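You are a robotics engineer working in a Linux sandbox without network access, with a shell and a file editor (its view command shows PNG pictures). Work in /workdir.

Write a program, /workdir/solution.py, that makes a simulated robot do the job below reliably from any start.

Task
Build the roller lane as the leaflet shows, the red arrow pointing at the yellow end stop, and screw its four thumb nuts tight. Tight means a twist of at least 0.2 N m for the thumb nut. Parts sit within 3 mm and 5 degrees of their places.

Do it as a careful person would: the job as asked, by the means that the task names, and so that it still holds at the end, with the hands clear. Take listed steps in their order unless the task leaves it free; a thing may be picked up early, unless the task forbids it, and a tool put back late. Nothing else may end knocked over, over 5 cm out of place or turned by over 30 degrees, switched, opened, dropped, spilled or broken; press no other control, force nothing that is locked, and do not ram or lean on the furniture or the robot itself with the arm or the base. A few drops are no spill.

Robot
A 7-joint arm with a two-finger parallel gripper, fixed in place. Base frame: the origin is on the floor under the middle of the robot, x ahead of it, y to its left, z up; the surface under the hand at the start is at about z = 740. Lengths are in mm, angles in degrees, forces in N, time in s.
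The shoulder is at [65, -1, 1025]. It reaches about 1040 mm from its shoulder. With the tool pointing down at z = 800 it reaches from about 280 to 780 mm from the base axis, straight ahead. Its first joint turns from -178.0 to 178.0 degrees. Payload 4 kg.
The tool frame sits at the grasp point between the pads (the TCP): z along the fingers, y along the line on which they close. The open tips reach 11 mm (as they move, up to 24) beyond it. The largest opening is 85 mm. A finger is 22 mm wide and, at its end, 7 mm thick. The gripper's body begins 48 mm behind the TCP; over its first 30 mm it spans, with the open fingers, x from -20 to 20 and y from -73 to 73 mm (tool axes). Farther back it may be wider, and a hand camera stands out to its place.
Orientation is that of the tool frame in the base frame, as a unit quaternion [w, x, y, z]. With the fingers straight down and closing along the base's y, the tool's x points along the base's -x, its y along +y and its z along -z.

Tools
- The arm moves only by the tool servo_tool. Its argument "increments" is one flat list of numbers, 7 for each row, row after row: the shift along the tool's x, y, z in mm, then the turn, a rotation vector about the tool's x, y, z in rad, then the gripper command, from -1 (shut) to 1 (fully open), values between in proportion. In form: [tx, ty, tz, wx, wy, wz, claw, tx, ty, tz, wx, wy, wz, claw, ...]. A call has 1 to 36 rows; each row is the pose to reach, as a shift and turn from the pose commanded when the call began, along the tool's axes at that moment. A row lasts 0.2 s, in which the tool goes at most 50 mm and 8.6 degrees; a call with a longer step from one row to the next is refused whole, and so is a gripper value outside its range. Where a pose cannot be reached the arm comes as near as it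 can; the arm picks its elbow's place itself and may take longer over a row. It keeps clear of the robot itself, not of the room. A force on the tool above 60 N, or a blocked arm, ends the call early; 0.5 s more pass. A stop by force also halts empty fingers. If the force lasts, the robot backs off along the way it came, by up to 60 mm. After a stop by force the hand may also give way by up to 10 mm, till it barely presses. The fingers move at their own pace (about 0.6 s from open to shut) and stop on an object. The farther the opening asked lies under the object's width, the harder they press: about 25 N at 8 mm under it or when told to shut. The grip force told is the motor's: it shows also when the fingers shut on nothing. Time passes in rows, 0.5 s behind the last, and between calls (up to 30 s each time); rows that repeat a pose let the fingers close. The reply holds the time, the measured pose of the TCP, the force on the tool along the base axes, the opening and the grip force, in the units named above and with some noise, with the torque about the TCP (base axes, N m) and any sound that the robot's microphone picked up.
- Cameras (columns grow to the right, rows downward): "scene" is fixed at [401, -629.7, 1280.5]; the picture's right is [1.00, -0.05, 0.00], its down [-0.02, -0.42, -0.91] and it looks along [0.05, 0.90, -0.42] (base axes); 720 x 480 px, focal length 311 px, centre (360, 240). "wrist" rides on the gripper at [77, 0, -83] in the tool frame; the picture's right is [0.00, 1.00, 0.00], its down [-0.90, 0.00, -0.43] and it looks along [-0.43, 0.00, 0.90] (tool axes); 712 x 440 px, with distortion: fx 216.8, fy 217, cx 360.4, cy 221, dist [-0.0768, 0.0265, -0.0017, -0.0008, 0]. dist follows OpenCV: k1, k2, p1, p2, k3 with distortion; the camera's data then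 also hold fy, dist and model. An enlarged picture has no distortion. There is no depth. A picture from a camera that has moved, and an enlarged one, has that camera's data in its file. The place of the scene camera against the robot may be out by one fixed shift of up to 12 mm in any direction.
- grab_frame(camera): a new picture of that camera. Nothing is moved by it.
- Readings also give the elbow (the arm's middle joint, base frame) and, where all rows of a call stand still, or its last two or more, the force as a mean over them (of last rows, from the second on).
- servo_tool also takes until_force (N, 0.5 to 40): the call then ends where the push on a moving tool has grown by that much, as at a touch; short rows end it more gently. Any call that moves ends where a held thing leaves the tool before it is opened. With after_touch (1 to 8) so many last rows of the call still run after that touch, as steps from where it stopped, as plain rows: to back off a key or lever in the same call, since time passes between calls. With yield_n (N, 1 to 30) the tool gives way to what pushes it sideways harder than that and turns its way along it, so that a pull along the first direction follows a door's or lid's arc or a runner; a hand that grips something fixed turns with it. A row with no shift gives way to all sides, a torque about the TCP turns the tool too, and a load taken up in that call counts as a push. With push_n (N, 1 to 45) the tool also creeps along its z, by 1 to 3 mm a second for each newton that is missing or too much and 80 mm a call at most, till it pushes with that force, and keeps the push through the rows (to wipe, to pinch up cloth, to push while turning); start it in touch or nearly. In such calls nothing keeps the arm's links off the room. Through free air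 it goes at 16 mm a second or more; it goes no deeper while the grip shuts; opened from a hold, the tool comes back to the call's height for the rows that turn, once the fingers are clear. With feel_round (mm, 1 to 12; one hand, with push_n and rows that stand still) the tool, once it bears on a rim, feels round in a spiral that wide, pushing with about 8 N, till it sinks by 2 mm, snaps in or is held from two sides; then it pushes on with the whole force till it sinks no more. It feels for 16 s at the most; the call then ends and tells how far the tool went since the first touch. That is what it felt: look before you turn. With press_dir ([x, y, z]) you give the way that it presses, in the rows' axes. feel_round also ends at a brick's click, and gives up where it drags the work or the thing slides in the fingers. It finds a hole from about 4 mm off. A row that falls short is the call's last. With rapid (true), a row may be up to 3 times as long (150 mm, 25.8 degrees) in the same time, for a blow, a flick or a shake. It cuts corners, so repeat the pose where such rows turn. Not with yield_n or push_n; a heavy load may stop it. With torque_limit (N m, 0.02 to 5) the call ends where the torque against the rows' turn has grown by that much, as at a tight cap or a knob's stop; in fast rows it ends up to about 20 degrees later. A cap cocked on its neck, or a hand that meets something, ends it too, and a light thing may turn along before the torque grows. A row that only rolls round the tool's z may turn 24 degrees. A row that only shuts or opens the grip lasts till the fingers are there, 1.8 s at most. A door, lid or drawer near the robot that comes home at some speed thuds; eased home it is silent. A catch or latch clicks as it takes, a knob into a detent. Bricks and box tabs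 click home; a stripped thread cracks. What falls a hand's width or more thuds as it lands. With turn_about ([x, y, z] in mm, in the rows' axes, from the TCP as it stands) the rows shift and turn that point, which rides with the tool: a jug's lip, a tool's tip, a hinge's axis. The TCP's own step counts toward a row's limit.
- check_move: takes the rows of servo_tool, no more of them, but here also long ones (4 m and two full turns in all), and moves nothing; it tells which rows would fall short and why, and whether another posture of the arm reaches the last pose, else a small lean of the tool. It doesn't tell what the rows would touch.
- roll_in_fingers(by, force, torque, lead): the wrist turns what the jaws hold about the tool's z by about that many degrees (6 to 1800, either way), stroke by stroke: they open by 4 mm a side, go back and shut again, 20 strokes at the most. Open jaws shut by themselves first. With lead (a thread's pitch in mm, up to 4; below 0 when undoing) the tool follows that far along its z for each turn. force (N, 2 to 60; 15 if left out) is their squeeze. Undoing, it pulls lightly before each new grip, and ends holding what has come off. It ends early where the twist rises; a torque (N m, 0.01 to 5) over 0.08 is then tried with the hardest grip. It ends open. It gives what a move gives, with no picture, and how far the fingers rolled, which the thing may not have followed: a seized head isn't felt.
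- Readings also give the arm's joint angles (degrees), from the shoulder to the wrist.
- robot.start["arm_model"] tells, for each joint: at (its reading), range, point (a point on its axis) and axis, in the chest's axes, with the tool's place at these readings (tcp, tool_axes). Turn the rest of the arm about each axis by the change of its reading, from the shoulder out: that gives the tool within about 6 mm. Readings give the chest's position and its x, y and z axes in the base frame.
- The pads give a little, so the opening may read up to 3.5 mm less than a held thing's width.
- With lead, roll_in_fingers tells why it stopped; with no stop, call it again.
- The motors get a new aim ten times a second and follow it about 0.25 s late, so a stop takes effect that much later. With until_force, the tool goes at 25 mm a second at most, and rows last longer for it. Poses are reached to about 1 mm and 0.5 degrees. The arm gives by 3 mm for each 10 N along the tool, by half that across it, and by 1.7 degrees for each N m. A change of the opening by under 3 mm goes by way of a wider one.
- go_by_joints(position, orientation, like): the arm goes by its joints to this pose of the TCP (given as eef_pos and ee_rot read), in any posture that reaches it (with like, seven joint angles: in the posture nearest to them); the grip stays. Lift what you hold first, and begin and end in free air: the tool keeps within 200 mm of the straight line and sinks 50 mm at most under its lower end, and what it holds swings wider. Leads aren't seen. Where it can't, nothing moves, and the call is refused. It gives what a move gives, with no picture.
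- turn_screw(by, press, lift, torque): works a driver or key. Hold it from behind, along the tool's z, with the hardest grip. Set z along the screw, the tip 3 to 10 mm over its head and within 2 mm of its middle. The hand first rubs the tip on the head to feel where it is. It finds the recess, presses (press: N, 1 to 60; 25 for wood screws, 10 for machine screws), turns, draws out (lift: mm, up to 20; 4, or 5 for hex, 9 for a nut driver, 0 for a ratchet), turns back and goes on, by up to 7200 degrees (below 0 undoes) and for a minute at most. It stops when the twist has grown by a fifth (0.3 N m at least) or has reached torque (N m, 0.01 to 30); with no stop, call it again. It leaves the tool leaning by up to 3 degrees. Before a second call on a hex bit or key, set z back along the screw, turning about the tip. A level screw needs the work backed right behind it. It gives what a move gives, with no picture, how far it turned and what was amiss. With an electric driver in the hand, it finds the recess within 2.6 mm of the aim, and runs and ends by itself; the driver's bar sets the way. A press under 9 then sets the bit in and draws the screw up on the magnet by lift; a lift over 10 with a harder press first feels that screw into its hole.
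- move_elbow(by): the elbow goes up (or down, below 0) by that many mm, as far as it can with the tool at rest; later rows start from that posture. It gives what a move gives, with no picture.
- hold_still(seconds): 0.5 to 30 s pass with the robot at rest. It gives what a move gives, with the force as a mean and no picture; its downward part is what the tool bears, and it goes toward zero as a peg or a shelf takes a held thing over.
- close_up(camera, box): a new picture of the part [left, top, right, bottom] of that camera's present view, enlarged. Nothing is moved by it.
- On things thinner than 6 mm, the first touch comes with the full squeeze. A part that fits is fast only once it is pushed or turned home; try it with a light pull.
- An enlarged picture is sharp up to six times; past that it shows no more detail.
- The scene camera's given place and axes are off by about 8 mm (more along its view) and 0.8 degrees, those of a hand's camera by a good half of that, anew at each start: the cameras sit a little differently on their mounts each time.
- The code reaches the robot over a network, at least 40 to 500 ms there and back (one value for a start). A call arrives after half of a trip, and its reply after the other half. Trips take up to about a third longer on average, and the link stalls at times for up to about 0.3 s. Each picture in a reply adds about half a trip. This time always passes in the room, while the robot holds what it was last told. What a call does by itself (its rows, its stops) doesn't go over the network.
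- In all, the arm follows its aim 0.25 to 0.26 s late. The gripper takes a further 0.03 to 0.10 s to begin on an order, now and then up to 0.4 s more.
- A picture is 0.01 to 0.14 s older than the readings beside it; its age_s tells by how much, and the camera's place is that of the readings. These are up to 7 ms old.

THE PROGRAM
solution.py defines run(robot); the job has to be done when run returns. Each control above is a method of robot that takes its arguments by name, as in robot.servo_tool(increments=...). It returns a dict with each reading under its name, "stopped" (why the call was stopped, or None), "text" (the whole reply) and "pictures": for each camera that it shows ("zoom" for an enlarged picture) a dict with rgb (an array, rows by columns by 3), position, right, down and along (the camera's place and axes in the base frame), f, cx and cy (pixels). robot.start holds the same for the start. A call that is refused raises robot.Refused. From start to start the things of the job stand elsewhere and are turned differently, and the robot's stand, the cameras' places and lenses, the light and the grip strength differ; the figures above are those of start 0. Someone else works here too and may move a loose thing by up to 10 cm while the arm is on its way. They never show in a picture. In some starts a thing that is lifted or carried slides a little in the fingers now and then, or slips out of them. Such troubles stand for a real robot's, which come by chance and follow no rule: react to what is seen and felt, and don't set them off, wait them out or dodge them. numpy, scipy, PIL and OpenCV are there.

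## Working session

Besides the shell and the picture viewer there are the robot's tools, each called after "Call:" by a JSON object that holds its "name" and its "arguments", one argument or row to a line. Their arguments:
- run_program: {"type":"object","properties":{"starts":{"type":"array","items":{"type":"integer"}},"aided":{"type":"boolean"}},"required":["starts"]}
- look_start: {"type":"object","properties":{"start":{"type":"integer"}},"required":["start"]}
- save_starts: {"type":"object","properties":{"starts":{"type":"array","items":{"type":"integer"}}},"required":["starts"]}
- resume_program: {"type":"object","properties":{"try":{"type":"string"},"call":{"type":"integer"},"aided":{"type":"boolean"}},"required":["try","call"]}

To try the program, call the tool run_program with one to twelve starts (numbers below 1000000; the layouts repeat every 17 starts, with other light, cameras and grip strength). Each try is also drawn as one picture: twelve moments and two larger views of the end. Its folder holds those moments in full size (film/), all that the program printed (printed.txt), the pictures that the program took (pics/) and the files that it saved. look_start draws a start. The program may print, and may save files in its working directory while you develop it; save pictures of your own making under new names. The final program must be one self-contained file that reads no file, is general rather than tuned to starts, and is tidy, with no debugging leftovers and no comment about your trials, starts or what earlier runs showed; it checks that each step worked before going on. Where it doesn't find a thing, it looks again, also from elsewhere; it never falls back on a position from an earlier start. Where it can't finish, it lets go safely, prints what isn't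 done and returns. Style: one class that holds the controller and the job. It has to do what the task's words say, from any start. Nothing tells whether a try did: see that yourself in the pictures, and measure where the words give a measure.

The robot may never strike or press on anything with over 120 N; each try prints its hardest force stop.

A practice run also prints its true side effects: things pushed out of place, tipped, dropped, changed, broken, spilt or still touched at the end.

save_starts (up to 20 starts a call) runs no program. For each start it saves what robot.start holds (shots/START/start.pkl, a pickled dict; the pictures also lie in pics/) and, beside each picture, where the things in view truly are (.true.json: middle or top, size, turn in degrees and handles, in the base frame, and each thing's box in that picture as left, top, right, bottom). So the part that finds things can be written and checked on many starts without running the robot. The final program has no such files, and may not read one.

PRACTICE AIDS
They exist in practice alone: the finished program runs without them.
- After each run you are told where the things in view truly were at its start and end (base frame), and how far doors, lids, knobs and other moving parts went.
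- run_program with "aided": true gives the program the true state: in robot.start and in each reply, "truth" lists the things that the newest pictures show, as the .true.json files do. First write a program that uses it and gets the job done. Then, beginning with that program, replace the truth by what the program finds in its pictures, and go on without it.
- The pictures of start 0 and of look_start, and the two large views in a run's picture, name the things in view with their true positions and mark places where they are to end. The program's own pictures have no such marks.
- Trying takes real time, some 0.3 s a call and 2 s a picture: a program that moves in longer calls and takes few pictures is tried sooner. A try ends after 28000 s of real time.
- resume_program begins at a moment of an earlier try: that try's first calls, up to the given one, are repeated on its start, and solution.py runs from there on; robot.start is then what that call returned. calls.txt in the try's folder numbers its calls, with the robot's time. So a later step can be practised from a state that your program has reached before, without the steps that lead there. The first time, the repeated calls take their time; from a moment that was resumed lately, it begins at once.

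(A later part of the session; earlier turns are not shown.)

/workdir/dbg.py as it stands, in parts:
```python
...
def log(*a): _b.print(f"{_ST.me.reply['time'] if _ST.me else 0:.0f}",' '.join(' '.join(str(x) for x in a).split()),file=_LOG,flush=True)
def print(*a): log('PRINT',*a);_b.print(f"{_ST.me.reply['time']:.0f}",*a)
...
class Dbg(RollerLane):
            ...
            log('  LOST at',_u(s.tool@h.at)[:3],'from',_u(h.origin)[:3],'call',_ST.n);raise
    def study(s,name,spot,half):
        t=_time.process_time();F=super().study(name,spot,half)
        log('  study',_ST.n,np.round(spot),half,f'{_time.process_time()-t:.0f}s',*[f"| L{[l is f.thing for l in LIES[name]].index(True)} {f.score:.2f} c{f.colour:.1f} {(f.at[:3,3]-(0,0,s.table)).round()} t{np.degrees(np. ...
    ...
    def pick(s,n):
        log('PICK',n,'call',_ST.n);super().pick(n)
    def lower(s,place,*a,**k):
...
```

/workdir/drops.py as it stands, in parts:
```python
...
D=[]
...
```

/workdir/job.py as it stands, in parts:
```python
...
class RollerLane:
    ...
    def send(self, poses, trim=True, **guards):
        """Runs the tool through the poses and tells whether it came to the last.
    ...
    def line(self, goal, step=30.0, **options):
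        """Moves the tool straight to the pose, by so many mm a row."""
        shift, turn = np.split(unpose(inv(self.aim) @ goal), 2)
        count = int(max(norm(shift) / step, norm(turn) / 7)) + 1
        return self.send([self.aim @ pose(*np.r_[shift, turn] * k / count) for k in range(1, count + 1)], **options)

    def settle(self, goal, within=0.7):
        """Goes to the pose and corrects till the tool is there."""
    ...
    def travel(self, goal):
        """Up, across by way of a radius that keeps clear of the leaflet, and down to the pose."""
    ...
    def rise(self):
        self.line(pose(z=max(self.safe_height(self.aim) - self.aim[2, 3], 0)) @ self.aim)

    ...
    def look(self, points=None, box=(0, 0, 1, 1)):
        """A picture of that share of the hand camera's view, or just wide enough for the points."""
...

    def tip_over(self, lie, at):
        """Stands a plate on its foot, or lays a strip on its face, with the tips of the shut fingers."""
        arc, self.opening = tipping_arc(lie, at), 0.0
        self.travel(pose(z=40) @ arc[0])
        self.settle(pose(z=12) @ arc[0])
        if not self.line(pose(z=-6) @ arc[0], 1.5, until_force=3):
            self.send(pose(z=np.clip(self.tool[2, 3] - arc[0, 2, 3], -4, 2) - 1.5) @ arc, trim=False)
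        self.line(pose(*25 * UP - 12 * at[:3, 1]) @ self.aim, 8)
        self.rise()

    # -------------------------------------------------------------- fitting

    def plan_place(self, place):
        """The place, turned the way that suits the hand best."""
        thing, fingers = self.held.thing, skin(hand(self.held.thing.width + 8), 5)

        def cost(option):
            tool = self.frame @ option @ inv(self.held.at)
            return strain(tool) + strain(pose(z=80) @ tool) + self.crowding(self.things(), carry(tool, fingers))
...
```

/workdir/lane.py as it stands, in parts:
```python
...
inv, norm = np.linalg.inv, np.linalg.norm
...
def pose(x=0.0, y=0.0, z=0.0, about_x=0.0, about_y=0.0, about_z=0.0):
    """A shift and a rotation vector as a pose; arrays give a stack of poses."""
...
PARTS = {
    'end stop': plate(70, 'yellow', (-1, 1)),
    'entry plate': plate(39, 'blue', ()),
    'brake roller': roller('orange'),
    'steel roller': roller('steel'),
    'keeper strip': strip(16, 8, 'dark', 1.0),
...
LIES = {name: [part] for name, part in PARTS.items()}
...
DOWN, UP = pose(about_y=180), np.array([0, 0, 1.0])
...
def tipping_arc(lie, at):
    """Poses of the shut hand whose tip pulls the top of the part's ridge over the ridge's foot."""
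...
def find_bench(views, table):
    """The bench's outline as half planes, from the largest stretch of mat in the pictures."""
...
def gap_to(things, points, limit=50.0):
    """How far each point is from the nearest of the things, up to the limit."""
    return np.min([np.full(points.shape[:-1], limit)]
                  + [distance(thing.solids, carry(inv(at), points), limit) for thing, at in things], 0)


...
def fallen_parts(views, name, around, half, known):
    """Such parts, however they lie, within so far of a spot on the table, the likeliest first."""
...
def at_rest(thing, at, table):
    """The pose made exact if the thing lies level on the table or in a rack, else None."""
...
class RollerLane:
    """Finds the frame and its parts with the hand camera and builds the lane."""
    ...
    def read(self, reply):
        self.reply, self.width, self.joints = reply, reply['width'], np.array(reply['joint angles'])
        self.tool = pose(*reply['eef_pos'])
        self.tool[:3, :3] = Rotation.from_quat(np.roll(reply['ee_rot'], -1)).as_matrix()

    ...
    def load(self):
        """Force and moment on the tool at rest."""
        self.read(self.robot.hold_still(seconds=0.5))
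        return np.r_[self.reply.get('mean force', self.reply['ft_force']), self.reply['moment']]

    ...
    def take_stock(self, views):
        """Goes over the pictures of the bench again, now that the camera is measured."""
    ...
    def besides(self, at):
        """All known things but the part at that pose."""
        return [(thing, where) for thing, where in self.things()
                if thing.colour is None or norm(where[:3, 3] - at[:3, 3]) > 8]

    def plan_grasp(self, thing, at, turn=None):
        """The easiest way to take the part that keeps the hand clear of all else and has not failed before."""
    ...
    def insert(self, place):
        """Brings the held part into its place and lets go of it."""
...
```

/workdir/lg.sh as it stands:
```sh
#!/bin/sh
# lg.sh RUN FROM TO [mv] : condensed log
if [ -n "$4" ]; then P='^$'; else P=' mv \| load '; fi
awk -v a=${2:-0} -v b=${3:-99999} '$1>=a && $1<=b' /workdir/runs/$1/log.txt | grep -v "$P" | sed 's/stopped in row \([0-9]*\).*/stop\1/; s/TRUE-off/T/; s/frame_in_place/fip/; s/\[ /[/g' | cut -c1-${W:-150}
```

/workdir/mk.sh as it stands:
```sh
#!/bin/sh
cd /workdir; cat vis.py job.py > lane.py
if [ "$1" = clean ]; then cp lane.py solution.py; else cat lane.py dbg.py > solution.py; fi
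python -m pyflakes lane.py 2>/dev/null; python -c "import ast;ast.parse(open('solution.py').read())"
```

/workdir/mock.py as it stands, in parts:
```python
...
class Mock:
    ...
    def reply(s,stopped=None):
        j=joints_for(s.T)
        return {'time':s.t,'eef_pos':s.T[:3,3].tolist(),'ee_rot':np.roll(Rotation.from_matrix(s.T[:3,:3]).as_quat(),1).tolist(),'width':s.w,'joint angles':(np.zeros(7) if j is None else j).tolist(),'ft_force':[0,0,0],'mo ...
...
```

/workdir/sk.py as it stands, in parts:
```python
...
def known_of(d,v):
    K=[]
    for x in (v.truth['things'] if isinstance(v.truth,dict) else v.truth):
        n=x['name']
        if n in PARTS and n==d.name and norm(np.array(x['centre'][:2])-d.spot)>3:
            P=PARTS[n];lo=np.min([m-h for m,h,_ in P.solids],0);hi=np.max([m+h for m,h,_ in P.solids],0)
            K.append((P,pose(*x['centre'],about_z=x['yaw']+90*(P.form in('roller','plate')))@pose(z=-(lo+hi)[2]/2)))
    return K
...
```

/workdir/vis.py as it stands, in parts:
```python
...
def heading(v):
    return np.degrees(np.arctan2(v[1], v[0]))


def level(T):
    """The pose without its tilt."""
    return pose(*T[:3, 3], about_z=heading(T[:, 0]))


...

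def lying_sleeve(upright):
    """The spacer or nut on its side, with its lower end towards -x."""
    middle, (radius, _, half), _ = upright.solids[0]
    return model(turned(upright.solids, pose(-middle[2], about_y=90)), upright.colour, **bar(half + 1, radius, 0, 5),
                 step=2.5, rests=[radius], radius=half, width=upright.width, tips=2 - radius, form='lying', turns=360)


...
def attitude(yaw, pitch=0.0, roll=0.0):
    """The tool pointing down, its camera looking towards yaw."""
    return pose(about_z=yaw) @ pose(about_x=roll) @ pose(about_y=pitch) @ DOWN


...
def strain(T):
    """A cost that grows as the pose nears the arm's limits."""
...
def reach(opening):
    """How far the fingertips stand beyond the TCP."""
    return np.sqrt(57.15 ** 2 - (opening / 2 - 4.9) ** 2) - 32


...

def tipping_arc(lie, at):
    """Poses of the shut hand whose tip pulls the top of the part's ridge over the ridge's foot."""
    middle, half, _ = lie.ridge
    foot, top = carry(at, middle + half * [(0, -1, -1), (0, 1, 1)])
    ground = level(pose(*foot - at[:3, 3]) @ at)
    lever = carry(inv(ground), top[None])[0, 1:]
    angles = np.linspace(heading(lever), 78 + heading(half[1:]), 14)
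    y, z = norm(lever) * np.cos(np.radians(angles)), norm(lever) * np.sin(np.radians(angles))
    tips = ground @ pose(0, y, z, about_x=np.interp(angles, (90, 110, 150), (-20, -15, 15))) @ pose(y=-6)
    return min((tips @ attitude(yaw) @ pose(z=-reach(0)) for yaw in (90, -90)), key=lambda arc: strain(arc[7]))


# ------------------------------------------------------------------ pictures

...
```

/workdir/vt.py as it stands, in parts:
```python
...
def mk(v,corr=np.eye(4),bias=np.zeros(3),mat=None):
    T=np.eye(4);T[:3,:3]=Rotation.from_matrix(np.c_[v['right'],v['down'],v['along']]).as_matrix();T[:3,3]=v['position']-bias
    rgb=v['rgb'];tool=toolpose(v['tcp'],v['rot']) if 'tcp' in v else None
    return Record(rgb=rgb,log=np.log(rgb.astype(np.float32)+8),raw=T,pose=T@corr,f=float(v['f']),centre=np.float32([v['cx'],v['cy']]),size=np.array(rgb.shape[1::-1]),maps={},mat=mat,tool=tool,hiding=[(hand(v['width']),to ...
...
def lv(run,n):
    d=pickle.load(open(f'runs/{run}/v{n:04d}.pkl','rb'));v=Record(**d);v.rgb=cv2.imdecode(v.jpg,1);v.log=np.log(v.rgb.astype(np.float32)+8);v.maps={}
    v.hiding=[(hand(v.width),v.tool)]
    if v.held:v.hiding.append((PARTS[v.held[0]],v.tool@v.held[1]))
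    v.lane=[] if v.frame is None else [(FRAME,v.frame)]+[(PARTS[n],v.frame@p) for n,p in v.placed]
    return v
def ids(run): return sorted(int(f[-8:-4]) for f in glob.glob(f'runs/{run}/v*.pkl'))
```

View /workdir/pics/a.png

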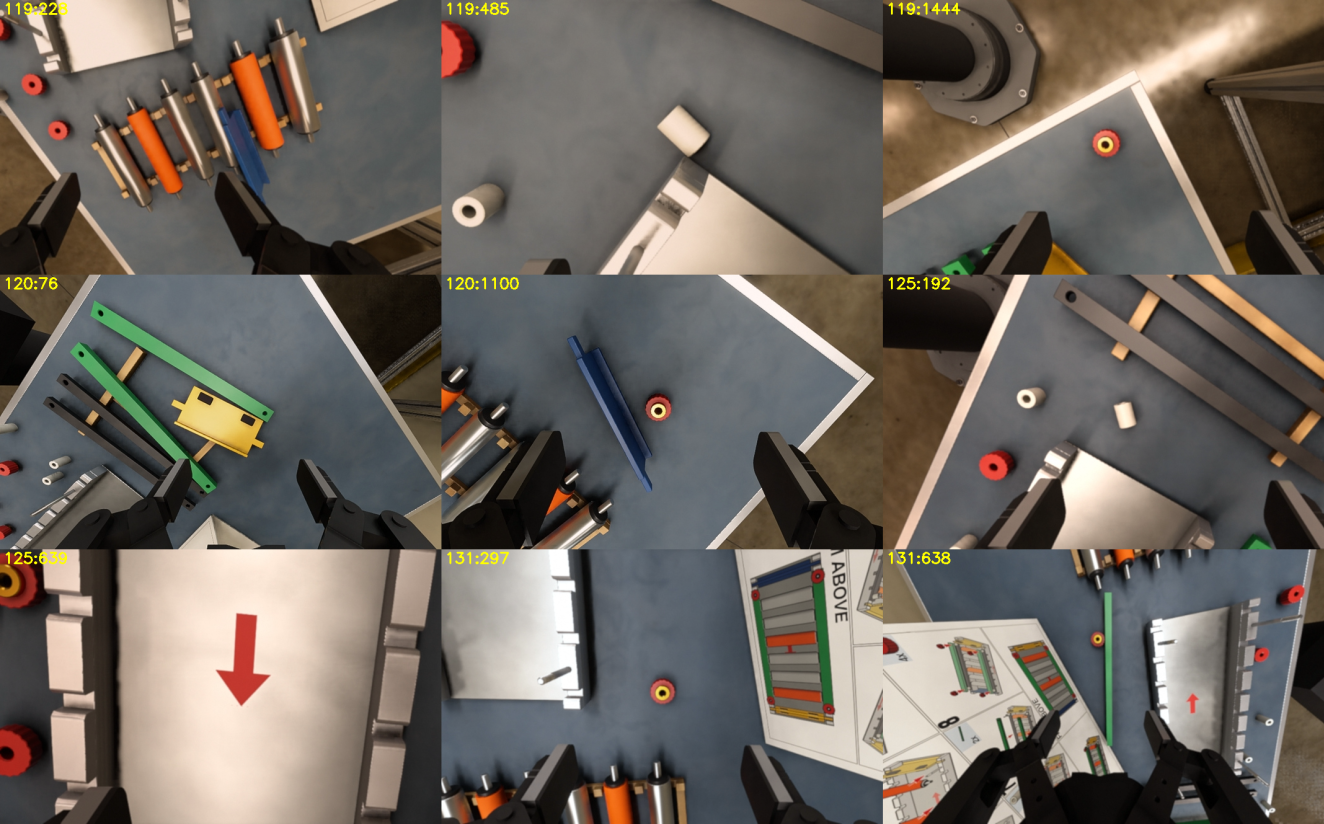

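```bash
cd /workdir && python - <<'E'
s=open('dbg.py').read()
s=s.replace("""    def study(s,name,spot,half):
""","""    def dump(s):
        _pk.dump({k:x for k,x in vars(s).items() if k in('camera','mat','table','bench','bare','frame','leaflet','loose','placed','last_seen','opening')},open(f's{_ST.n:04d}.pkl','wb'))
    def study(s,name,spot,half):
        s.dump()
""")
s=s.replace("log('PICK',n,'call',_ST.n);","s.dump();log('PICK',n,'call',_ST.n);")
open('dbg.py','w').write(s)
E
cat > res.py <<'E'
# res.py RUN CALL 'code' : solution.py that revives the controller's state and runs the code
import sys,os,glob,pickle,base64,zlib,subprocess
subprocess.run('./mk.sh');sys.path.insert(0,'/workdir')
from lane import *
import vt
r,n,code=sys.argv[1],int(sys.argv[2]),sys.argv[3]
S=sorted(f for f in glob.glob(f'runs/{r}/s[0-9]*.pkl') if int(f[-8:-4])<=n)
if not S:
    class R: start=pickle.load(open('/workdir/shots/6/start.pkl','rb'));Refused=KeyError
    me=RollerLane(R);I=vt.ids(r);k=[i for i in range(1,len(I)-1) if I[i]-I[i-1]>=2 and I[i+1]-I[i]>=2][0]
    V=[vt.lv(r,n) for n in I[:k]];L=vt.lv(r,I[-1]);me.camera.fix,me.camera.shift,me.frame,me.table,me.mat=L.fix,L.shift,L.frame,L.table,L.mat
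    me.camera.mount=inv(V[0].tool)@V[0].told
    for v in V:v.mat=L.mat
    me.bench=find_bench(V[:-6][::3],740);me.take_stock(V)
    S=[f'runs/{r}/s0000.pkl'];pickle.dump({k:x for k,x in vars(me).items() if k in('camera','mat','table','bench','bare','frame','leaflet','loose','placed','last_seen','opening')},open(S[0],'wb'))
blob=base64.b64encode(zlib.compress(open(S[-1],'rb').read())).decode()
open('solution.py','a').write(f'''
def run(robot):
    import base64,zlib
    class R(_Rob): start=robot.grab_frame(camera='wrist')
    me=_ST.me=Dbg(R(robot));cam=me.camera;_ST.n={n}+1
    vars(me).update(_pk.loads(zlib.decompress(base64.b64decode({blob!r}))));cam.fix,cam.shift=me.camera.fix,me.camera.shift;me.camera=cam
    def forget(name,spot): me.loose[name]=[a for a in me.loose[name] if norm(a[:2,3]-spot)>30]
    try: exec({code!r},globals()|locals())
    except Exception: log(_tb.format_exc());raise
''')
E
grep -n "" runs/019_start119/calls.txt | sed -n '84,100p' | cut -c1-120; grep -h "load " runs/017_start10[25]/log.txt | sed -n '7,14p'
```

```text
84:84 200.9 s servo_tool
85:85 202.1 s servo_tool
86:86 204.5 s go_by_joints
87:87 209.0 s servo_tool
88:88 210.3 s hold_still
89:89 210.6 s close_up
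90:90 214.6 s servo_tool
91:91 215.9 s hold_still
92:92 216.2 s close_up
93:93 223.0 s servo_tool
94:94 224.3 s hold_still
95:95 224.6 s close_up
96:96 232.6 s servo_tool
97:97 234.0 s servo_tool
98:98 237.8 s servo_tool
99:99 241.6 s servo_tool
100:100 243.4 s servo_toolgrep: runs/017_start10[25]/log.txt: No such file or directory
```

```bash
cd /workdir && python - <<'E'
s=open('job.py').read()
s=s.replace("""        if not self.line(pose(z=-6) @ arc[0], 1.5, until_force=3):
            self.send(pose(z=np.clip(self.tool[2, 3] - arc[0, 2, 3], -4, 2) - 1.5) @ arc, trim=False)
""","""        if not self.line(pose(z=-10) @ arc[0], 1.5, until_force=4):
            self.send(pose(z=min(self.tool[2, 3] - arc[0, 2, 3], 2) - 4) @ arc, trim=False)
""")
open('job.py','w').write(s)
E
cat > /tmp/code.txt <<'E'
forget('end stop',(97,635))
name='end stop';spot=np.array([50,625.])
for k in range(1):
    f=me.study(name,spot,60)[0];lie,at=f.thing,f.at
    if lie is PARTS[name]:break
    arc, me.opening = tipping_arc(lie, at), 0.0
    me.travel(pose(z=40) @ arc[0]);me.settle(pose(z=12) @ arc[0])
    me.line(pose(z=-10) @ arc[0], 1.5, until_force=4);dz=me.tool[2,3]-arc[0,2,3];log('touch',dz)
    for j in range(0,14,2):
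        me.send(pose(z=dz-4)@arc[j:j+2],trim=False);me.look()
    me.line(pose(*25 * UP - 12 * at[:3, 1]) @ me.aim, 8);me.rise();spot=at[:2,3]
me.study(name,spot,60)
E
python res.py 019_start119 95 "$(cat /tmp/code.txt)"
```

```text
(no output)
```

Call:
{"name": "resume_program", "arguments": {
  "try": "019_start119",
  "call": 95,
  "aided": true
}}

```text
start 119: the program crashed; ended at 225 s after 1 calls; force stops 0; side effects: none; picture: runs/020_start119/film.png
truly, at the start (base frame, mm): lane frame middle [535.0, 309.0, 787.0], turned -62.0 degrees; steel roller middle [772.0, 110.0, 760.0], turned 43.0 degrees; steel roller middle [661.0, 8.0, 760.0], turned 43.0 degrees; brake roller middle [698.0, 42.0, 760.0], turned 43.0 degrees; steel roller middle [845.0, 177.0, 760.0], turned 43.0 degrees; steel roller middle [735.0, 76.0, 760.0], turned 43.0 degrees; brake roller middle [809.0, 143.0, 760.0], turned 43.0 degrees; end stop middle [97.0, 635.0, 775.0], turned 117.0 degrees; entry plate middle [880.0, -67.0, 759.0], turned -140.0 degrees; spacer middle [368.0, 161.0, 751.0], turned 170.0 degrees; spacer middle [207.0, 356.0, 751.0], turned 175.0 degrees; keeper strip middle [326.0, 510.0, 756.0], turned 41.0 degrees; guide rail middle [260.0, 585.0, 758.0], turned 41.0 degrees; spacer middle [467.0, 58.0, 751.0], turned -49.0 degrees; spacer middle [371.0, 213.0, 751.0], turned 6.0 degrees; keeper strip middle [295.0, 546.0, 756.0], turned 41.0 degrees
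truly, at the end (base frame, mm): lane frame middle [535.0, 309.0, 787.0], turned -62.0 degrees; steel roller middle [772.0, 110.0, 760.0], turned 43.0 degrees; steel roller middle [661.0, 8.0, 760.0], turned 43.0 degrees; brake roller middle [698.0, 42.0, 760.0], turned 43.0 degrees; steel roller middle [845.0, 177.0, 760.0], turned 43.0 degrees; steel roller middle [735.0, 76.0, 760.0], turned 43.0 degrees; brake roller middle [809.0, 143.0, 760.0], turned 43.0 degrees; end stop middle [50.0, 624.0, 749.0], turned 120.0 degrees; entry plate middle [880.0, -67.0, 759.0], turned -140.0 degrees; spacer middle [368.0, 161.0, 751.0], turned 170.0 degrees; spacer middle [207.0, 356.0, 751.0], turned 175.0 degrees; keeper strip middle [326.0, 510.0, 756.0], turned 41.0 degrees; guide rail middle [260.0, 585.0, 758.0], turned 41.0 degrees; spacer middle [467.0, 58.0, 751.0], turned -49.0 degrees; spacer middle [371.0, 213.0, 751.0], turned 6.0 degrees; keeper strip middle [295.0, 546.0, 756.0], turned 41.0 degrees
Traceback (most recent call last):
  File "solution.py", line 1717, in run
    me=_ST.me=Dbg(R(robot));cam=me.camera;_ST.n=95+1
              ~~~^^^^^^^^^^
  File "solution.py", line 788, in __init__
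    self.read(robot.start)
    ~~~~~~~~~^^^^^^^^^^^^^
  File "solution.py", line 802, in read
    self.reply, self.width, self.joints = reply, reply['width'], np.array(reply['joint angles'])
                                                 ~~~~~^^^^^^^^^
KeyError: 'width'
```

```bash
cd /workdir && sed -i "s/class R(_Rob): start=robot.grab_frame(camera='wrist')/class R(_Rob): start=robot.hold_still(seconds=0.5)|dict(pictures=robot.grab_frame(camera='wrist')['pictures'])/; s/_ST.n={n}+1/_ST.n={n}+2/" res.py; python res.py 019_start119 95 "$(cat /tmp/code.txt)"
```

```text
(no output)
```

Call:
{"name": "resume_program", "arguments": {
  "try": "019_start119",
  "call": 95,
  "aided": true
}}

```text
start 119: the program ran to its end; ended at 295 s after 39 calls; force stops 0; side effects: none; picture: runs/021_start119/film.png
truly, at the start (base frame, mm): lane frame middle [535.0, 309.0, 787.0], turned -62.0 degrees; steel roller middle [772.0, 110.0, 760.0], turned 43.0 degrees; steel roller middle [661.0, 8.0, 760.0], turned 43.0 degrees; brake roller middle [698.0, 42.0, 760.0], turned 43.0 degrees; steel roller middle [845.0, 177.0, 760.0], turned 43.0 degrees; steel roller middle [735.0, 76.0, 760.0], turned 43.0 degrees; brake roller middle [809.0, 143.0, 760.0], turned 43.0 degrees; end stop middle [97.0, 635.0, 775.0], turned 117.0 degrees; entry plate middle [880.0, -67.0, 759.0], turned -140.0 degrees; spacer middle [368.0, 161.0, 751.0], turned 170.0 degrees; spacer middle [207.0, 356.0, 751.0], turned 175.0 degrees; keeper strip middle [326.0, 510.0, 756.0], turned 41.0 degrees; guide rail middle [260.0, 585.0, 758.0], turned 41.0 degrees; spacer middle [467.0, 58.0, 751.0], turned -49.0 degrees; spacer middle [371.0, 213.0, 751.0], turned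 6.0 degrees; keeper strip middle [295.0, 546.0, 756.0], turned 41.0 degrees
truly, at the end (base frame, mm): lane frame middle [535.0, 309.0, 787.0], turned -62.0 degrees; steel roller middle [772.0, 110.0, 760.0], turned 43.0 degrees; steel roller middle [661.0, 8.0, 760.0], turned 43.0 degrees; brake roller middle [698.0, 42.0, 760.0], turned 43.0 degrees; steel roller middle [845.0, 177.0, 760.0], turned 43.0 degrees; steel roller middle [735.0, 76.0, 760.0], turned 43.0 degrees; brake roller middle [809.0, 143.0, 760.0], turned 43.0 degrees; end stop middle [75.0, 584.0, 775.0], turned -59.0 degrees; entry plate middle [880.0, -67.0, 759.0], turned -140.0 degrees; spacer middle [368.0, 161.0, 751.0], turned 170.0 degrees; spacer middle [207.0, 356.0, 751.0], turned 175.0 degrees; keeper strip middle [326.0, 510.0, 756.0], turned 41.0 degrees; guide rail middle [260.0, 585.0, 758.0], turned 41.0 degrees; spacer middle [467.0, 58.0, 751.0], turned -49.0 degrees; spacer middle [371.0, 213.0, 751.0], turned 6.0 degrees; keeper strip middle [295.0, 546.0, 756.0], turned 41.0 degrees
```

```bash
cd /workdir; W=130 ./lg.sh 021_start119 0 9999 mv | tail -32
```

```text
232 NEWPOS spacer [371. 213. 751.] 6.0 tilt 0
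232 NEWPOS keeper strip [295. 546. 756.] 41.0 tilt 0
236 mv 14 [49.4 665. 909.8] miss [1.2 -0.3 0.3 0.1 0.2 0. ] True F [-0.6, 0.0, -0.5] [-0.01, 0.01, 0.0] w 85.2 [107 63 48 36 -31 9
237 load [0.1 -0.19 -0.21 0.01 0.03 0.02]
244 mv 28 [49.4 665. 909.8] miss [0.2 -0.5 0.1 0.1 0. -0.1] True F [-1.0, 0.8, 0.3] [-0.01, -0.04, 0.0] w 85.2 [86 60 0 35 -10 88 
246 load [0.23 0.11 -0.04 0.03 0.02 -0.02]
246 study 106 [50. 625.] 60 6s | L1 0.90 c0.7 [50. 623. 9.] t7 R T [0.7 0.3 0.3] tilt 94
256 mv 13 [62.8 600.4 828.8] miss [-0.7 0.2 0.1 0.2 0.1 -0. ] True F [0.7, -0.1, -0.5] [-0.03, -0.01, -0.01] w 0.0 [100 67 21 36 -
257 mv 2 [62.8 600.4 800.8] miss [0.4 -0.1 -0.5 0.2 0.1 -0. ] True F [-0.3, 0.0, -0.6] [0.02, 0.05, -0.02] w 0.0 [100 69 20 38 -9 
257 ! servo_tool stop14
260 mv 15 [62.8 600.4 778.8] miss [-2.2 -0.9 -6.7 -0.2 -0.2 0.1] False F [0.0, 0.6, 1.7] [0.0, 0.0, 0.02] w 0.0 [100 70 20 39 -9 9
260 touch -2.9360900161685777
262 mv 2 [64.1 598.2 782.5] miss [1. 0.1 -3.8 0.1 0.5 -0. ] True F [-2.3, 1.4, 4.6] [0.05, 0.04, -0.04] w 0.0 [100 69 20 40 -9 90 
264 mv 2 [66.7 593.6 782.9] miss [0.3 1.3 -2.8 -0.2 0.4 -0. ] True F [-0.5, 1.8, 3.5] [0.04, -0.03, -0.02] w 0.0 [100 68 20 43 -9 
264 NEWPOS end stop [54. 618. 749.] 121.0 tilt 94
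266 mv 2 [70. 588. 782.2] miss [-1. 0.6 -3.5 -0. 0.5 -0.1] True F [-0.8, 0.7, 5.6] [0.03, -0.01, 0.0] w 0.0 [100 64 19 52 -9 80 34
266 NEWPOS end stop [56. 612. 749.] 121.0 tilt 94
267 mv 2 [74. 581. 780.3] miss [2.3 0.7 -6.3 -0.3 0.6 -0. ] True F [-1.4, 2.7, 8.1] [0.04, 0.08, 0.03] w 0.0 [99 57 18 65 -11 66 3
269 mv 2 [78.2 573.6 776.6] miss [5.5 0.7 -9.1 -0.4 1.2 0.1] False F [-2.0, 2.9, 12.0] [0.12, 0.09, 0.0] w 0.0 [95 51 14 79 -15 50
269 NEWPOS end stop [58. 611. 753.] -59.0 tilt 87
271 mv 2 [82. 567.1 771.3] miss [-5.7 1.4 4.3 0.3 -0.8 0.1] True F [0.3, -0.5, 8.1] [0.04, 0.0, 0.02] w 0.0 [88 48 6 91 -20 35 52]
271 NEWPOS end stop [76. 583. 775.] -60.0 tilt 0
273 mv 2 [84. 563.6 766.1] miss [-1.2 1.2 0.2 0.1 -0.4 -0. ] True F [-1.0, 1.2, 12.2] [-0.02, 0.0, -0.01] w 0.0 [83 47 2 95 -22 28
275 mv 4 [90. 553.3 792.5] miss [-7.3 0. 6.8 0.4 -0.9 0.1] True F [0.0, 0.7, -0.4] [0.03, 0.01, 0.01] w 0.0 [83 44 3 97 -23 30 58]
277 mv 4 [92.6 548.7 888.7] miss [1.6 -0.6 1.3 0.1 -0.1 0. ] True F [-0.1, 0.6, -0.8] [-0.03, 0.02, 0.01] w 0.0 [86 34 6 92 -18 45
279 mv 5 [48.9 663.4 909.8] miss [0.3 -0.9 1.3 -0.1 -0.3 -0.1] True F [-1.3, -0.3, -0.8] [-0.01, 0.01, -0.01] w 84.9 [100 48 21 60
280 load [0.03 -0.22 0.08 0. -0.01 0.02]
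285 mv 14 [48.9 663.4 909.8] miss [1.8 0.8 0.2 -0. 0.1 -0.1] True F [0.2, -1.1, -0.3] [0.03, -0.02, 0.0] w 84.9 [107 62 44 37 -28 
286 load [0.23 -0.03 -0.25 0. -0.03 -0.01]
293 mv 28 [48.9 663.4 909.8] miss [-0.7 -1.3 -1.2 -0.1 0.1 0. ] True F [-0.3, 0.1, 1.0] [-0.02, 0.01, 0.01] w 84.9 [85 59 -5 36 -5
294 load [-0.05 -0.12 -0.03 0.01 -0.02 0.03]
294 study 134 [50. 623.] 60 6s | L0 0.86 c0.8 [75. 584. 1.] t0 R T [0.1 -0. -0.5] tilt 0
```

```bash
cd /workdir && python - <<'E'
s=open('vis.py').read()
s=s.replace("about_x=np.interp(angles, (90, 110, 150), (-20, -15, 15))) @ pose(y=-6)","about_x=np.minimum(angles - angles[0] + 3, 15)) @ pose(y=-6)")
open('vis.py','w').write(s)
s=open('job.py').read()
s=s.replace("2) - 4) @ arc","2) - 5) @ arc")
open('job.py','w').write(s)
E
sed -i 's/dz-4/dz-5/' /tmp/code.txt; python res.py 019_start119 95 "$(cat /tmp/code.txt)"
```

```text
(no output)
```

Call:
{"name": "resume_program", "arguments": {
  "try": "019_start119",
  "call": 95,
  "aided": true
}}

```text
start 119: the program ran to its end; ended at 295 s after 40 calls; force stops 0; side effects: none; picture: runs/022_start119/film.png
truly, at the start (base frame, mm): lane frame middle [535.0, 309.0, 787.0], turned -62.0 degrees; steel roller middle [772.0, 110.0, 760.0], turned 43.0 degrees; steel roller middle [661.0, 8.0, 760.0], turned 43.0 degrees; brake roller middle [698.0, 42.0, 760.0], turned 43.0 degrees; steel roller middle [845.0, 177.0, 760.0], turned 43.0 degrees; steel roller middle [735.0, 76.0, 760.0], turned 43.0 degrees; brake roller middle [809.0, 143.0, 760.0], turned 43.0 degrees; end stop middle [97.0, 635.0, 775.0], turned 117.0 degrees; entry plate middle [880.0, -67.0, 759.0], turned -140.0 degrees; spacer middle [368.0, 161.0, 751.0],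 turned 170.0 degrees; spacer middle [207.0, 356.0, 751.0], turned 175.0 degrees; keeper strip middle [326.0, 510.0, 756.0], turned 41.0 degrees; guide rail middle [260.0, 585.0, 758.0], turned 41.0 degrees; spacer middle [467.0, 58.0, 751.0], turned -49.0 degrees; spacer middle [371.0, 213.0, 751.0], turned 6.0 degrees; keeper strip middle [295.0, 546.0, 756.0], turned 41.0 degrees
truly, at the end (base frame, mm): lane frame middle [535.0, 309.0, 787.0], turned -62.0 degrees; steel roller middle [772.0, 110.0, 760.0], turned 43.0 degrees; steel roller middle [661.0, 8.0, 760.0], turned 43.0 degrees; brake roller middle [698.0, 42.0, 760.0], turned 43.0 degrees; steel roller middle [845.0, 177.0, 760.0], turned 43.0 degrees; steel roller middle [735.0, 76.0, 760.0], turned 43.0 degrees; brake roller middle [809.0, 143.0, 760.0], turned 43.0 degrees; end stop middle [48.0, 625.0, 749.0], turned 121.0 degrees; entry plate middle [880.0, -67.0, 759.0], turned -140.0 degrees; spacer middle [368.0, 161.0, 751.0], turned 170.0 degrees; spacer middle [207.0, 356.0, 751.0], turned 175.0 degrees; keeper strip middle [326.0, 510.0, 756.0], turned 41.0 degrees; guide rail middle [260.0, 585.0, 758.0], turned 41.0 degrees; spacer middle [467.0, 58.0, 751.0], turned -49.0 degrees; spacer middle [371.0, 213.0, 751.0], turned 6.0 degrees; keeper strip middle [295.0, 546.0, 756.0], turned 41.0 degrees
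```

```bash
cd /workdir; W=120 ./lg.sh 022_start119 246 9999 mv | grep -v load
```

```text
246 study 106 [50. 625.] 60 5s | L1 0.90 c0.7 [49. 623. 9.] t7 R T [0.7 0.2 0.1] tilt 94
255 mv 12 [67.9 591.7 828.3] miss [-1.5 -1.1 -1.4 -0. -0.1 -0. ] True F [0.1, -0.4, 1.0] [0.0, 0.0, -0.01] w 0.0 [98 48 
256 mv 2 [67.9 591.7 800.3] miss [1.1 0.4 0.7 -0. -0.1 -0. ] True F [0.3, -0.4, -0.7] [0.0, 0.03, 0.01] w 0.0 [97 51 16 
257 mv 1 [67.9 591.7 800.3] miss [0.2 0. -0.8 -0. -0.1 -0. ] True F [-0.9, 0.6, 0.2] [0.0, 0.03, 0.01] w 0.0 [97 51 16 7
257 ! servo_tool stop13
261 mv 16 [67.9 591.7 778.3] miss [0.6 0.1 -7.7 -0. -0.1 -0. ] False F [0.7, -0.6, -0.4] [0.01, 0.02, 0.03] w 0.0 [97 52
261 touch -2.2803228947426533
262 mv 2 [70.5 587.2 780.6] miss [3.6 1. -4. 0.3 0.5 -0.2] True F [-1.6, 0.8, 5.5] [0.03, 0.06, 0.01] w 0.0 [93 49 12 85
264 mv 2 [74.1 580.9 779.9] miss [1.5 1.2 -2. -0.1 0.5 0. ] True F [-0.7, 1.7, 4.0] [0.06, 0.06, -0.01] w 0.0 [88 46 6 9
266 mv 2 [76.6 576.5 779.2] miss [-0.2 -0.1 0.3 0. -0. 0.1] True F [-0.3, -0.5, -0.2] [0.0, 0.03, 0.0] w 0.0 [87 46 6 93
268 mv 2 [79. 572.4 777.3] miss [0.3 0.1 0.7 0. -0. 0.1] True F [0.7, -0.3, 0.3] [-0.01, -0.03, -0.02] w 0.0 [87 46 6 94
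270 mv 2 [81.1 568.8 774.3] miss [-0.2 0.8 0.7 0. -0. 0.1] True F [-0.1, 0.2, -0.5] [-0.01, 0.03, -0.03] w 0.0 [86 46 5 
272 mv 2 [82.8 565.9 770.6] miss [0.2 0.4 0.8 0. -0. 0.1] True F [0.2, -0.4, 0.3] [0.02, 0.01, -0.03] w 0.0 [86 46 5 95 
273 mv 2 [84. 563.7 766.1] miss [0.5 0.3 0.2 0. -0. 0.1] True F [-0.9, 0.7, 1.3] [-0.01, -0.02, -0.03] w 0.0 [85 47 5 96
276 mv 4 [90. 553.4 792.6] miss [0.6 0.2 0.5 0. -0. 0.1] True F [-0.3, 0.0, 0.9] [0.02, 0.04, 0.01] w 0.0 [85 43 5 97 -2
278 mv 4 [89.9 554. 888.7] miss [0.5 -0.2 1.3 0. -0. -0. ] True F [-0.1, 0.5, 0.8] [0.02, -0.01, 0.02] w 0.0 [88 34 10 9
280 mv 5 [48.8 663.5 909.8] miss [-0.7 0.4 -0.8 0.2 -0. 0.1] True F [-0.6, 0.3, 0.1] [0.01, -0.01, 0.0] w 84.8 [101 48 2
285 mv 14 [48.8 663.5 909.8] miss [1.1 0.1 -0.6 0.1 0. 0.1] True F [-0.7, 0.0, -0.3] [0.01, 0.01, -0.01] w 84.8 [107 62 
294 mv 28 [48.8 663.5 909.8] miss [-0.9 0.9 0.7 -0.1 -0.1 -0.1] True F [0.3, 0.6, -1.0] [-0.02, 0.01, 0.02] w 84.8 [86 5
295 study 135 [49. 623.] 60 5s | L1 0.90 c0.8 [48. 625. 9.] t6 R T [-0.3 -0.3 -0.1] tilt 94
```

```bash
cd /workdir && python - <<'E'
s=open('vis.py').read()
a=s.index("def tipping_arc");b=s.index("# ------------------------------------------------------------------ pictures")
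s=s[:a]+'''def tipping_pull(lie, at):
    """Poses of the shut hand whose tip, pressed on the part's ridge, pulls the ridge over its foot."""
    middle, half, _ = lie.ridge
    top = level(at @ pose(*middle + half * (0, 1, 1)))
    tips = top @ pose(y=np.linspace(0, -26, 14), about_x=3 + heading(half[:0:-1]) / 2) @ pose(y=-6)
    return min((tips @ attitude(yaw) @ pose(z=-reach(0)) for yaw in (90, -90)), key=lambda pull: strain(pull[0]))


'''+s[b:]
s=s.replace("""def lying_sleeve(upright):""","""def lying_sleeve(upright):""")
s=s.replace("""                 step=2.5, rests=[radius], radius=half, width=upright.width, tips=2 - radius, form='lying', turns=360)""",
"""                 step=2.5, rests=[radius], radius=half, width=upright.width, tips=2 - radius, form='lying',
                 turns=180 * len(upright.solids))""")
open('vis.py','w').write(s)
s=open('job.py').read()
a=s.index("    def tip_over");b=s.index("    # -------------------------------------------------------------- fitting")
s=s[:a]+'''    def tip_over(self, lie, at):
        """Stands a plate on its foot, or lays a strip on its face, with the tips of the shut fingers."""
        pull, self.opening = tipping_pull(lie, at), 0.0
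        self.travel(pose(z=40) @ pull[0])
        self.settle(pose(z=10) @ pull[0])
        if not self.line(pose(z=-10) @ pull[0], 1.5, until_force=4):
            self.send(pose(z=self.tool[2, 3] - pull[0, 2, 3]) @ pull[[0] * 8 + list(range(len(pull)))], push_n=16)
        self.line(pose(*35 * UP - 8 * at[:3, 1]) @ self.aim, 8)
        self.rise()

'''+s[b:]
s=s.replace("tipping_arc","tipping_pull")
open('job.py','w').write(s)
E
cat > /tmp/code.txt <<'E'
forget('end stop',(97,635))
name='end stop';spot=np.array([50,625.])
f=me.study(name,spot,60)[0];lie,at=f.thing,f.at
me.tip_over(lie,at);log(me.reply['text'])
me.study(name,spot,60)
E
python res.py 019_start119 95 "$(cat /tmp/code.txt)"
```

```text
(no output)
```

Call:
{"name": "resume_program", "arguments": {
  "try": "019_start119",
  "call": 95,
  "aided": true
}}

```text
start 119: the program ran to its end; ended at 290 s after 28 calls; force stops 0; side effects: none; picture: runs/023_start119/film.png
truly, at the start (base frame, mm): lane frame middle [535.0, 309.0, 787.0], turned -62.0 degrees; steel roller middle [772.0, 110.0, 760.0], turned 43.0 degrees; steel roller middle [661.0, 8.0, 760.0], turned 43.0 degrees; brake roller middle [698.0, 42.0, 760.0], turned 43.0 degrees; steel roller middle [845.0, 177.0, 760.0], turned 43.0 degrees; steel roller middle [735.0, 76.0, 760.0], turned 43.0 degrees; brake roller middle [809.0, 143.0, 760.0], turned 43.0 degrees; end stop middle [97.0, 635.0, 775.0], turned 117.0 degrees; entry plate middle [880.0, -67.0, 759.0], turned -140.0 degrees; spacer middle [368.0, 161.0, 751.0], turned 170.0 degrees; spacer middle [207.0, 356.0, 751.0], turned 175.0 degrees; keeper strip middle [326.0, 510.0, 756.0], turned 41.0 degrees; guide rail middle [260.0, 585.0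, 758.0], turned 41.0 degrees; spacer middle [467.0, 58.0, 751.0], turned -49.0 degrees; spacer middle [371.0, 213.0, 751.0], turned 6.0 degrees; keeper strip middle [295.0, 546.0, 756.0], turned 41.0 degrees
truly, at the end (base frame, mm): lane frame middle [535.0, 309.0, 787.0], turned -62.0 degrees; steel roller middle [772.0, 110.0, 760.0], turned 43.0 degrees; steel roller middle [661.0, 8.0, 760.0], turned 43.0 degrees; brake roller middle [698.0, 42.0, 760.0], turned 43.0 degrees; steel roller middle [845.0, 177.0, 760.0], turned 43.0 degrees; steel roller middle [735.0, 76.0, 760.0], turned 43.0 degrees; brake roller middle [809.0, 143.0, 760.0], turned 43.0 degrees; end stop middle [72.0, 589.0, 775.0], turned -65.0 degrees; entry plate middle [880.0, -67.0, 759.0], turned -140.0 degrees; spacer middle [368.0, 161.0, 751.0], turned 170.0 degrees; spacer middle [207.0, 356.0, 751.0], turned 175.0 degrees; keeper strip middle [326.0, 510.0, 756.0], turned 41.0 degrees; guide rail middle [260.0, 585.0, 758.0], turned 41.0 degrees; spacer middle [467.0, 58.0, 751.0], turned -49.0 degrees; spacer middle [371.0, 213.0, 751.0], turned 6.0 degrees; keeper strip middle [295.0, 546.0, 756.0], turned 41.0 degrees
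```

```bash
cd /workdir; W=120 ./lg.sh 023_start119 246 9999 mv | grep -v load
```

```text
246 study 106 [50. 625.] 60 6s | L1 0.90 c0.7 [50. 623. 9.] t8 R T [0.7 0.3 0.2] tilt 94
246 tip_over 106 1
256 mv 12 [68.8 589.8 827.8] miss [-0.3 -0.2 -1.3 -0.1 -0.1 -0. ] True F [-0.7, -0.2, -0.3] [-0.02, 0.01, 0.02] w 0.0 [9
257 mv 3 [68.8 589.8 797.8] miss [0.8 -0.5 -0.4 -0.1 -0. -0. ] True F [0.4, 1.2, -0.4] [-0.02, -0.01, 0.0] w 0.0 [95 48 
258 mv 1 [68.8 589.8 797.8] miss [-0. 0.4 0.7 0.5 0.2 -0.1] True F [0.1, 0.1, 0.4] [-0.04, 0.02, 0.01] w 0.0 [94 48 14 8
260 mv 1 [68.8 589.8 797.8] miss [0.2 0.5 -0.8 -0.1 -0. -0. ] True F [0.7, -0.2, -1.0] [0.02, 0.02, 0.03] w 0.0 [95 48 1
260 ! servo_tool stop12
263 mv 14 [68.8 589.8 777.8] miss [1.3 -0.3 -7.8 -0.1 -0.1 -0. ] False F [-0.6, 0.4, -0.4] [-0.01, 0.01, -0.01] w 0.0 [9
268 mv 22 [81.8 567.3 785.7] miss [6.3 -0.4 20.4 -0.3 1.3 0. ] False F [-4.3, 0.3, 15.4] [0.1, 0.18, 0.0] w 0.0 [92 49 1
270 mv 5 [80.9 568.1 802.5] miss [-6.4 0.2 10.2 0.3 -1.1 0.4] False F [-0.2, 0.3, 0.1] [0.01, -0.01, 0.02] w 0.0 [93 46 
272 mv 4 [83.4 564.2 888.1] miss [0.6 -0.3 -1.6 0. 0. -0.1] True F [-0.5, -0.2, 0.1] [0.03, 0.0, -0.01] w 0.0 [95 38 16 
272 time: 272.1 eef_pos: [83.0, 564.4, 889.7] ee_rot: [-0.063, 0.501, 0.862, 0.036] ft_force: [-0.5, -0.2, 0.1] moment: 
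274 mv 5 [49.4 665. 909.8] miss [0.9 -0. 1.3 -0.1 -0.3 -0.1] True F [0.1, 0.2, 0.6] [-0.01, 0.02, -0.01] w 84.6 [102 49 
275 NEWPOS end stop [72. 589. 775.] -65.0 tilt 0
280 mv 14 [49.4 665. 909.8] miss [-0.1 0.5 0.5 0.2 0.1 0.3] True F [-0.3, 0.3, -0.8] [-0.02, 0.01, -0.02] w 84.6 [108 63
288 mv 29 [49.4 665. 909.8] miss [-0.2 -0.2 -0.1 -0.1 0.1 -0.2] True F [0.7, 1.3, -0.5] [0.0, 0.03, -0.01] w 84.6 [87 59
290 study 123 [50. 625.] 60 6s | L0 0.85 c0.8 [72. 588. -0.] t0 R T [0.1 0.7 0.4] tilt 0
```

```bash
cd /workdir && cat drops.py sk2.py | cut -c1-260
```

```text
from vt import *
import re,ast
D=[]
for r in sorted(glob.glob('runs/018_*')):
    for l in open(r+'/log.txt'):
        m=re.match(r'\d+ DROP (\D+) (\d+) (\[.*?\]) \[(.*?)\] \[(.*?)\] (.*)',l)
        if m: D.append(Record(run=r[5:],name=m[1],wide=int(m[2]),ids=ast.literal_eval(m[3]),p=np.array(m[4].split(),float),spot=np.array(m[5].split(),float),true=ast.literal_eval(m[6])))
from sk import *
from vis import hunches
def mid(thing,at):
    lo=np.min([m-h for m,h,_ in thing.solids],0);hi=np.max([m+h for m,h,_ in thing.solids],0);return carry(at,((lo+hi)/2)[None])[0]
def B(k):
    d=D[k];V=[lv(d.run,d.ids[i]) for i in (1,0,2)];t=time.time();v=V[0]
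    for w in V:w.hiding+=w.lane
    K=known_of(d,v);out=[]
    out=fallen_parts(V,d.name,np.r_[d.spot,v.table],20,K+v.lane)
    for f in out:f.i=[l is f.thing for l in LIES[d.name]].index(True)
    out.sort(key=lambda f:-f.score)
    if not out:return f'{k} {d.name[:3]} none',v.rgb[:160,:180]
    f=out[0];e=(mid(f.thing,f.at)-d.true[0]).round() if d.true else f.at[2,3].round()-740
    other=[o.score for o in out if o.i!=f.i or norm(o.at[:3,3]-f.at[:3,3])>8]
    r=max(PARTS[d.name].radius+15,30);c=cut_out(V[1],f.at[:3,3]+grid([-r,r],[-r,r],[0]))
    im=cv2.resize(draw(c,f.thing,f.at),(180,160),interpolation=cv2.INTER_AREA);cv2.putText(im,f"{k} L{f.i} {f.contrast:.2f}",(2,12),0,.45,(255,255,0),1)
    bad=d.true and norm(e)>2.5
    return f"{k} {d.name[:3]} L{f.i} {f.score:.2f}{' R'*(at_rest(f.thing,f.at,v.table) is not None)} o{max(other,default=0)-f.score:.2f} t{np.degrees(np.arccos(f.at[2,2])):.0f}/{d.true and d.true[2]} {('BAD',e) if bad else '' if d.true else e}",im
if __name__=='__main__':
    from multiprocessing import Pool
    ks=[int(a) for a in sys.argv[1:]] or sorted(range(len(D)),key=lambda k:D[k].name)
    with Pool(2) as p: R=p.map(B,ks)
    print(' | '.join(' '.join(r[0].split()) for r in R));save([r[1] for r in R],9)
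```

```bash
cd /workdir && ./mk.sh && cat > sk3.py <<'E'
from sk import *
def B(k):
    d=D[k];V=[lv(d.run,d.ids[i]) for i in (1,0,2)];v=V[0]
    for w in V:w.hiding+=w.lane
    K=known_of(d,v);out=fallen_parts(V,d.name,np.r_[d.spot,v.table],20,K+v.lane)
    if not out:return None
    f=out[0];return dict(k=k,name=d.name,i=[l is f.thing for l in LIES[d.name]].index(True),at=f.at,frame=v.frame,table=v.table,leaflet=v.leaflet,K=[([n for n in PARTS if PARTS[n] is t][0],a) for t,a in K])
if __name__=='__main__':
    from multiprocessing import Pool
    with Pool(2) as p: R=p.map(B,range(len(D)))
    pickle.dump([r for r in R if r],open('cache/falls.pkl','wb'))
E
cat > sk4.py <<'E'
from lane import *
import pickle,time
class R:
    start=pickle.load(open('/workdir/shots/6/start.pkl','rb'));Refused=KeyError
F=pickle.load(open('cache/falls.pkl','rb'))
for name in PARTS:
    print('\n'+name,end=': ')
    for f in F:
        if f['name']!=name:continue
        me=RollerLane(R);me.frame,me.table,me.leaflet=f['frame'],f['table'],f['leaflet']
        for n,a in f['K']:me.loose[n].append(a)
        lie=LIES[name][f['i']];rest=at_rest(lie,f['at'],me.table);t=time.time()
        try:p=me.plan_grasp(lie,f['at'],fallen=True)
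        except TypeError:p=me.plan_grasp(lie,f['at'])
        print(f"{f['k']}:L{f['i']}{'R'*(rest is not None)} {p.cost:.0f}/{gap_to(me.besides(f['at']),p.points).min():.0f}",f'({time.time()-t:.0f}s)'*(time.time()-t>4),end=' ')
E
time python sk3.py; python sk4.py
```

```text
end stop: 3:L0R 1/50  12:L1 0/50  22:L1R 0/50  34:L0 5/50  38:L0R 6/50  54:L1R 2/50  57:L1 7/12  68:L0R 0/33  
entry plate: 1:L0 2/23  9:L0R 6/50  24:L0R 1/26  29:L1 5/5  37:L0 48/2  46:L1 2/18  63:L0R 5/50  66:L1 6/12  
brake roller: 7:L0 5/6  16:L0R 2/7  21:L0R 1/50  32:L0R 1/7  40:L0R 123/-3  51:L0 2/50  64:L0 0/18  70:L0R 2/6  
steel roller: 5:L0R 89/-2  15:L0 0/32  23:L0 0/32  35:L0R 4/6  49:L0R 2/46  61:L0R 0/8  73:L0 0/36  
keeper strip: 11:L0 2/17  26:L0 9/7  27:L0 7/6  42:L0 13/21  53:L0R 1/11  56:L1 9/6  
spacer: 0:L0R 1/8  4:L0R 0/14  14:L0 1/7  19:L1R 3/22  28:L1 45/1  36:L0R 0/30  39:L0R 0/30  48:L0R 0/50  50:L1R 55/2  58:L1R 1/38  60:L0R 0/8  71:L0R 0/18  72:L0R 5/11  
guide rail: 2:L0R 1/50  10:L0R 1/50  25:L0 17/3  30:L0 1/28  44:L0R 15/13  52:L1 202/-7  62:L0 6/11  
thumb nut: 6:L0R 2/6  8:L0 3/6  13:L2R 0/20  17:L0R 5/40  18:L0 17/12  20:L2R 0/19  31:L1R 0/50  33:L0 126/22  41:L0R 0/7  45:L0R 0/8  47:L0 2/6  55:L0 5/5  59:L0R 26/1  65:L0 1/48  67:L2R 0/22  69:L1R 16/30  
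real	1m50.708s
user	3m27.538s
sys	0m2.041s
```

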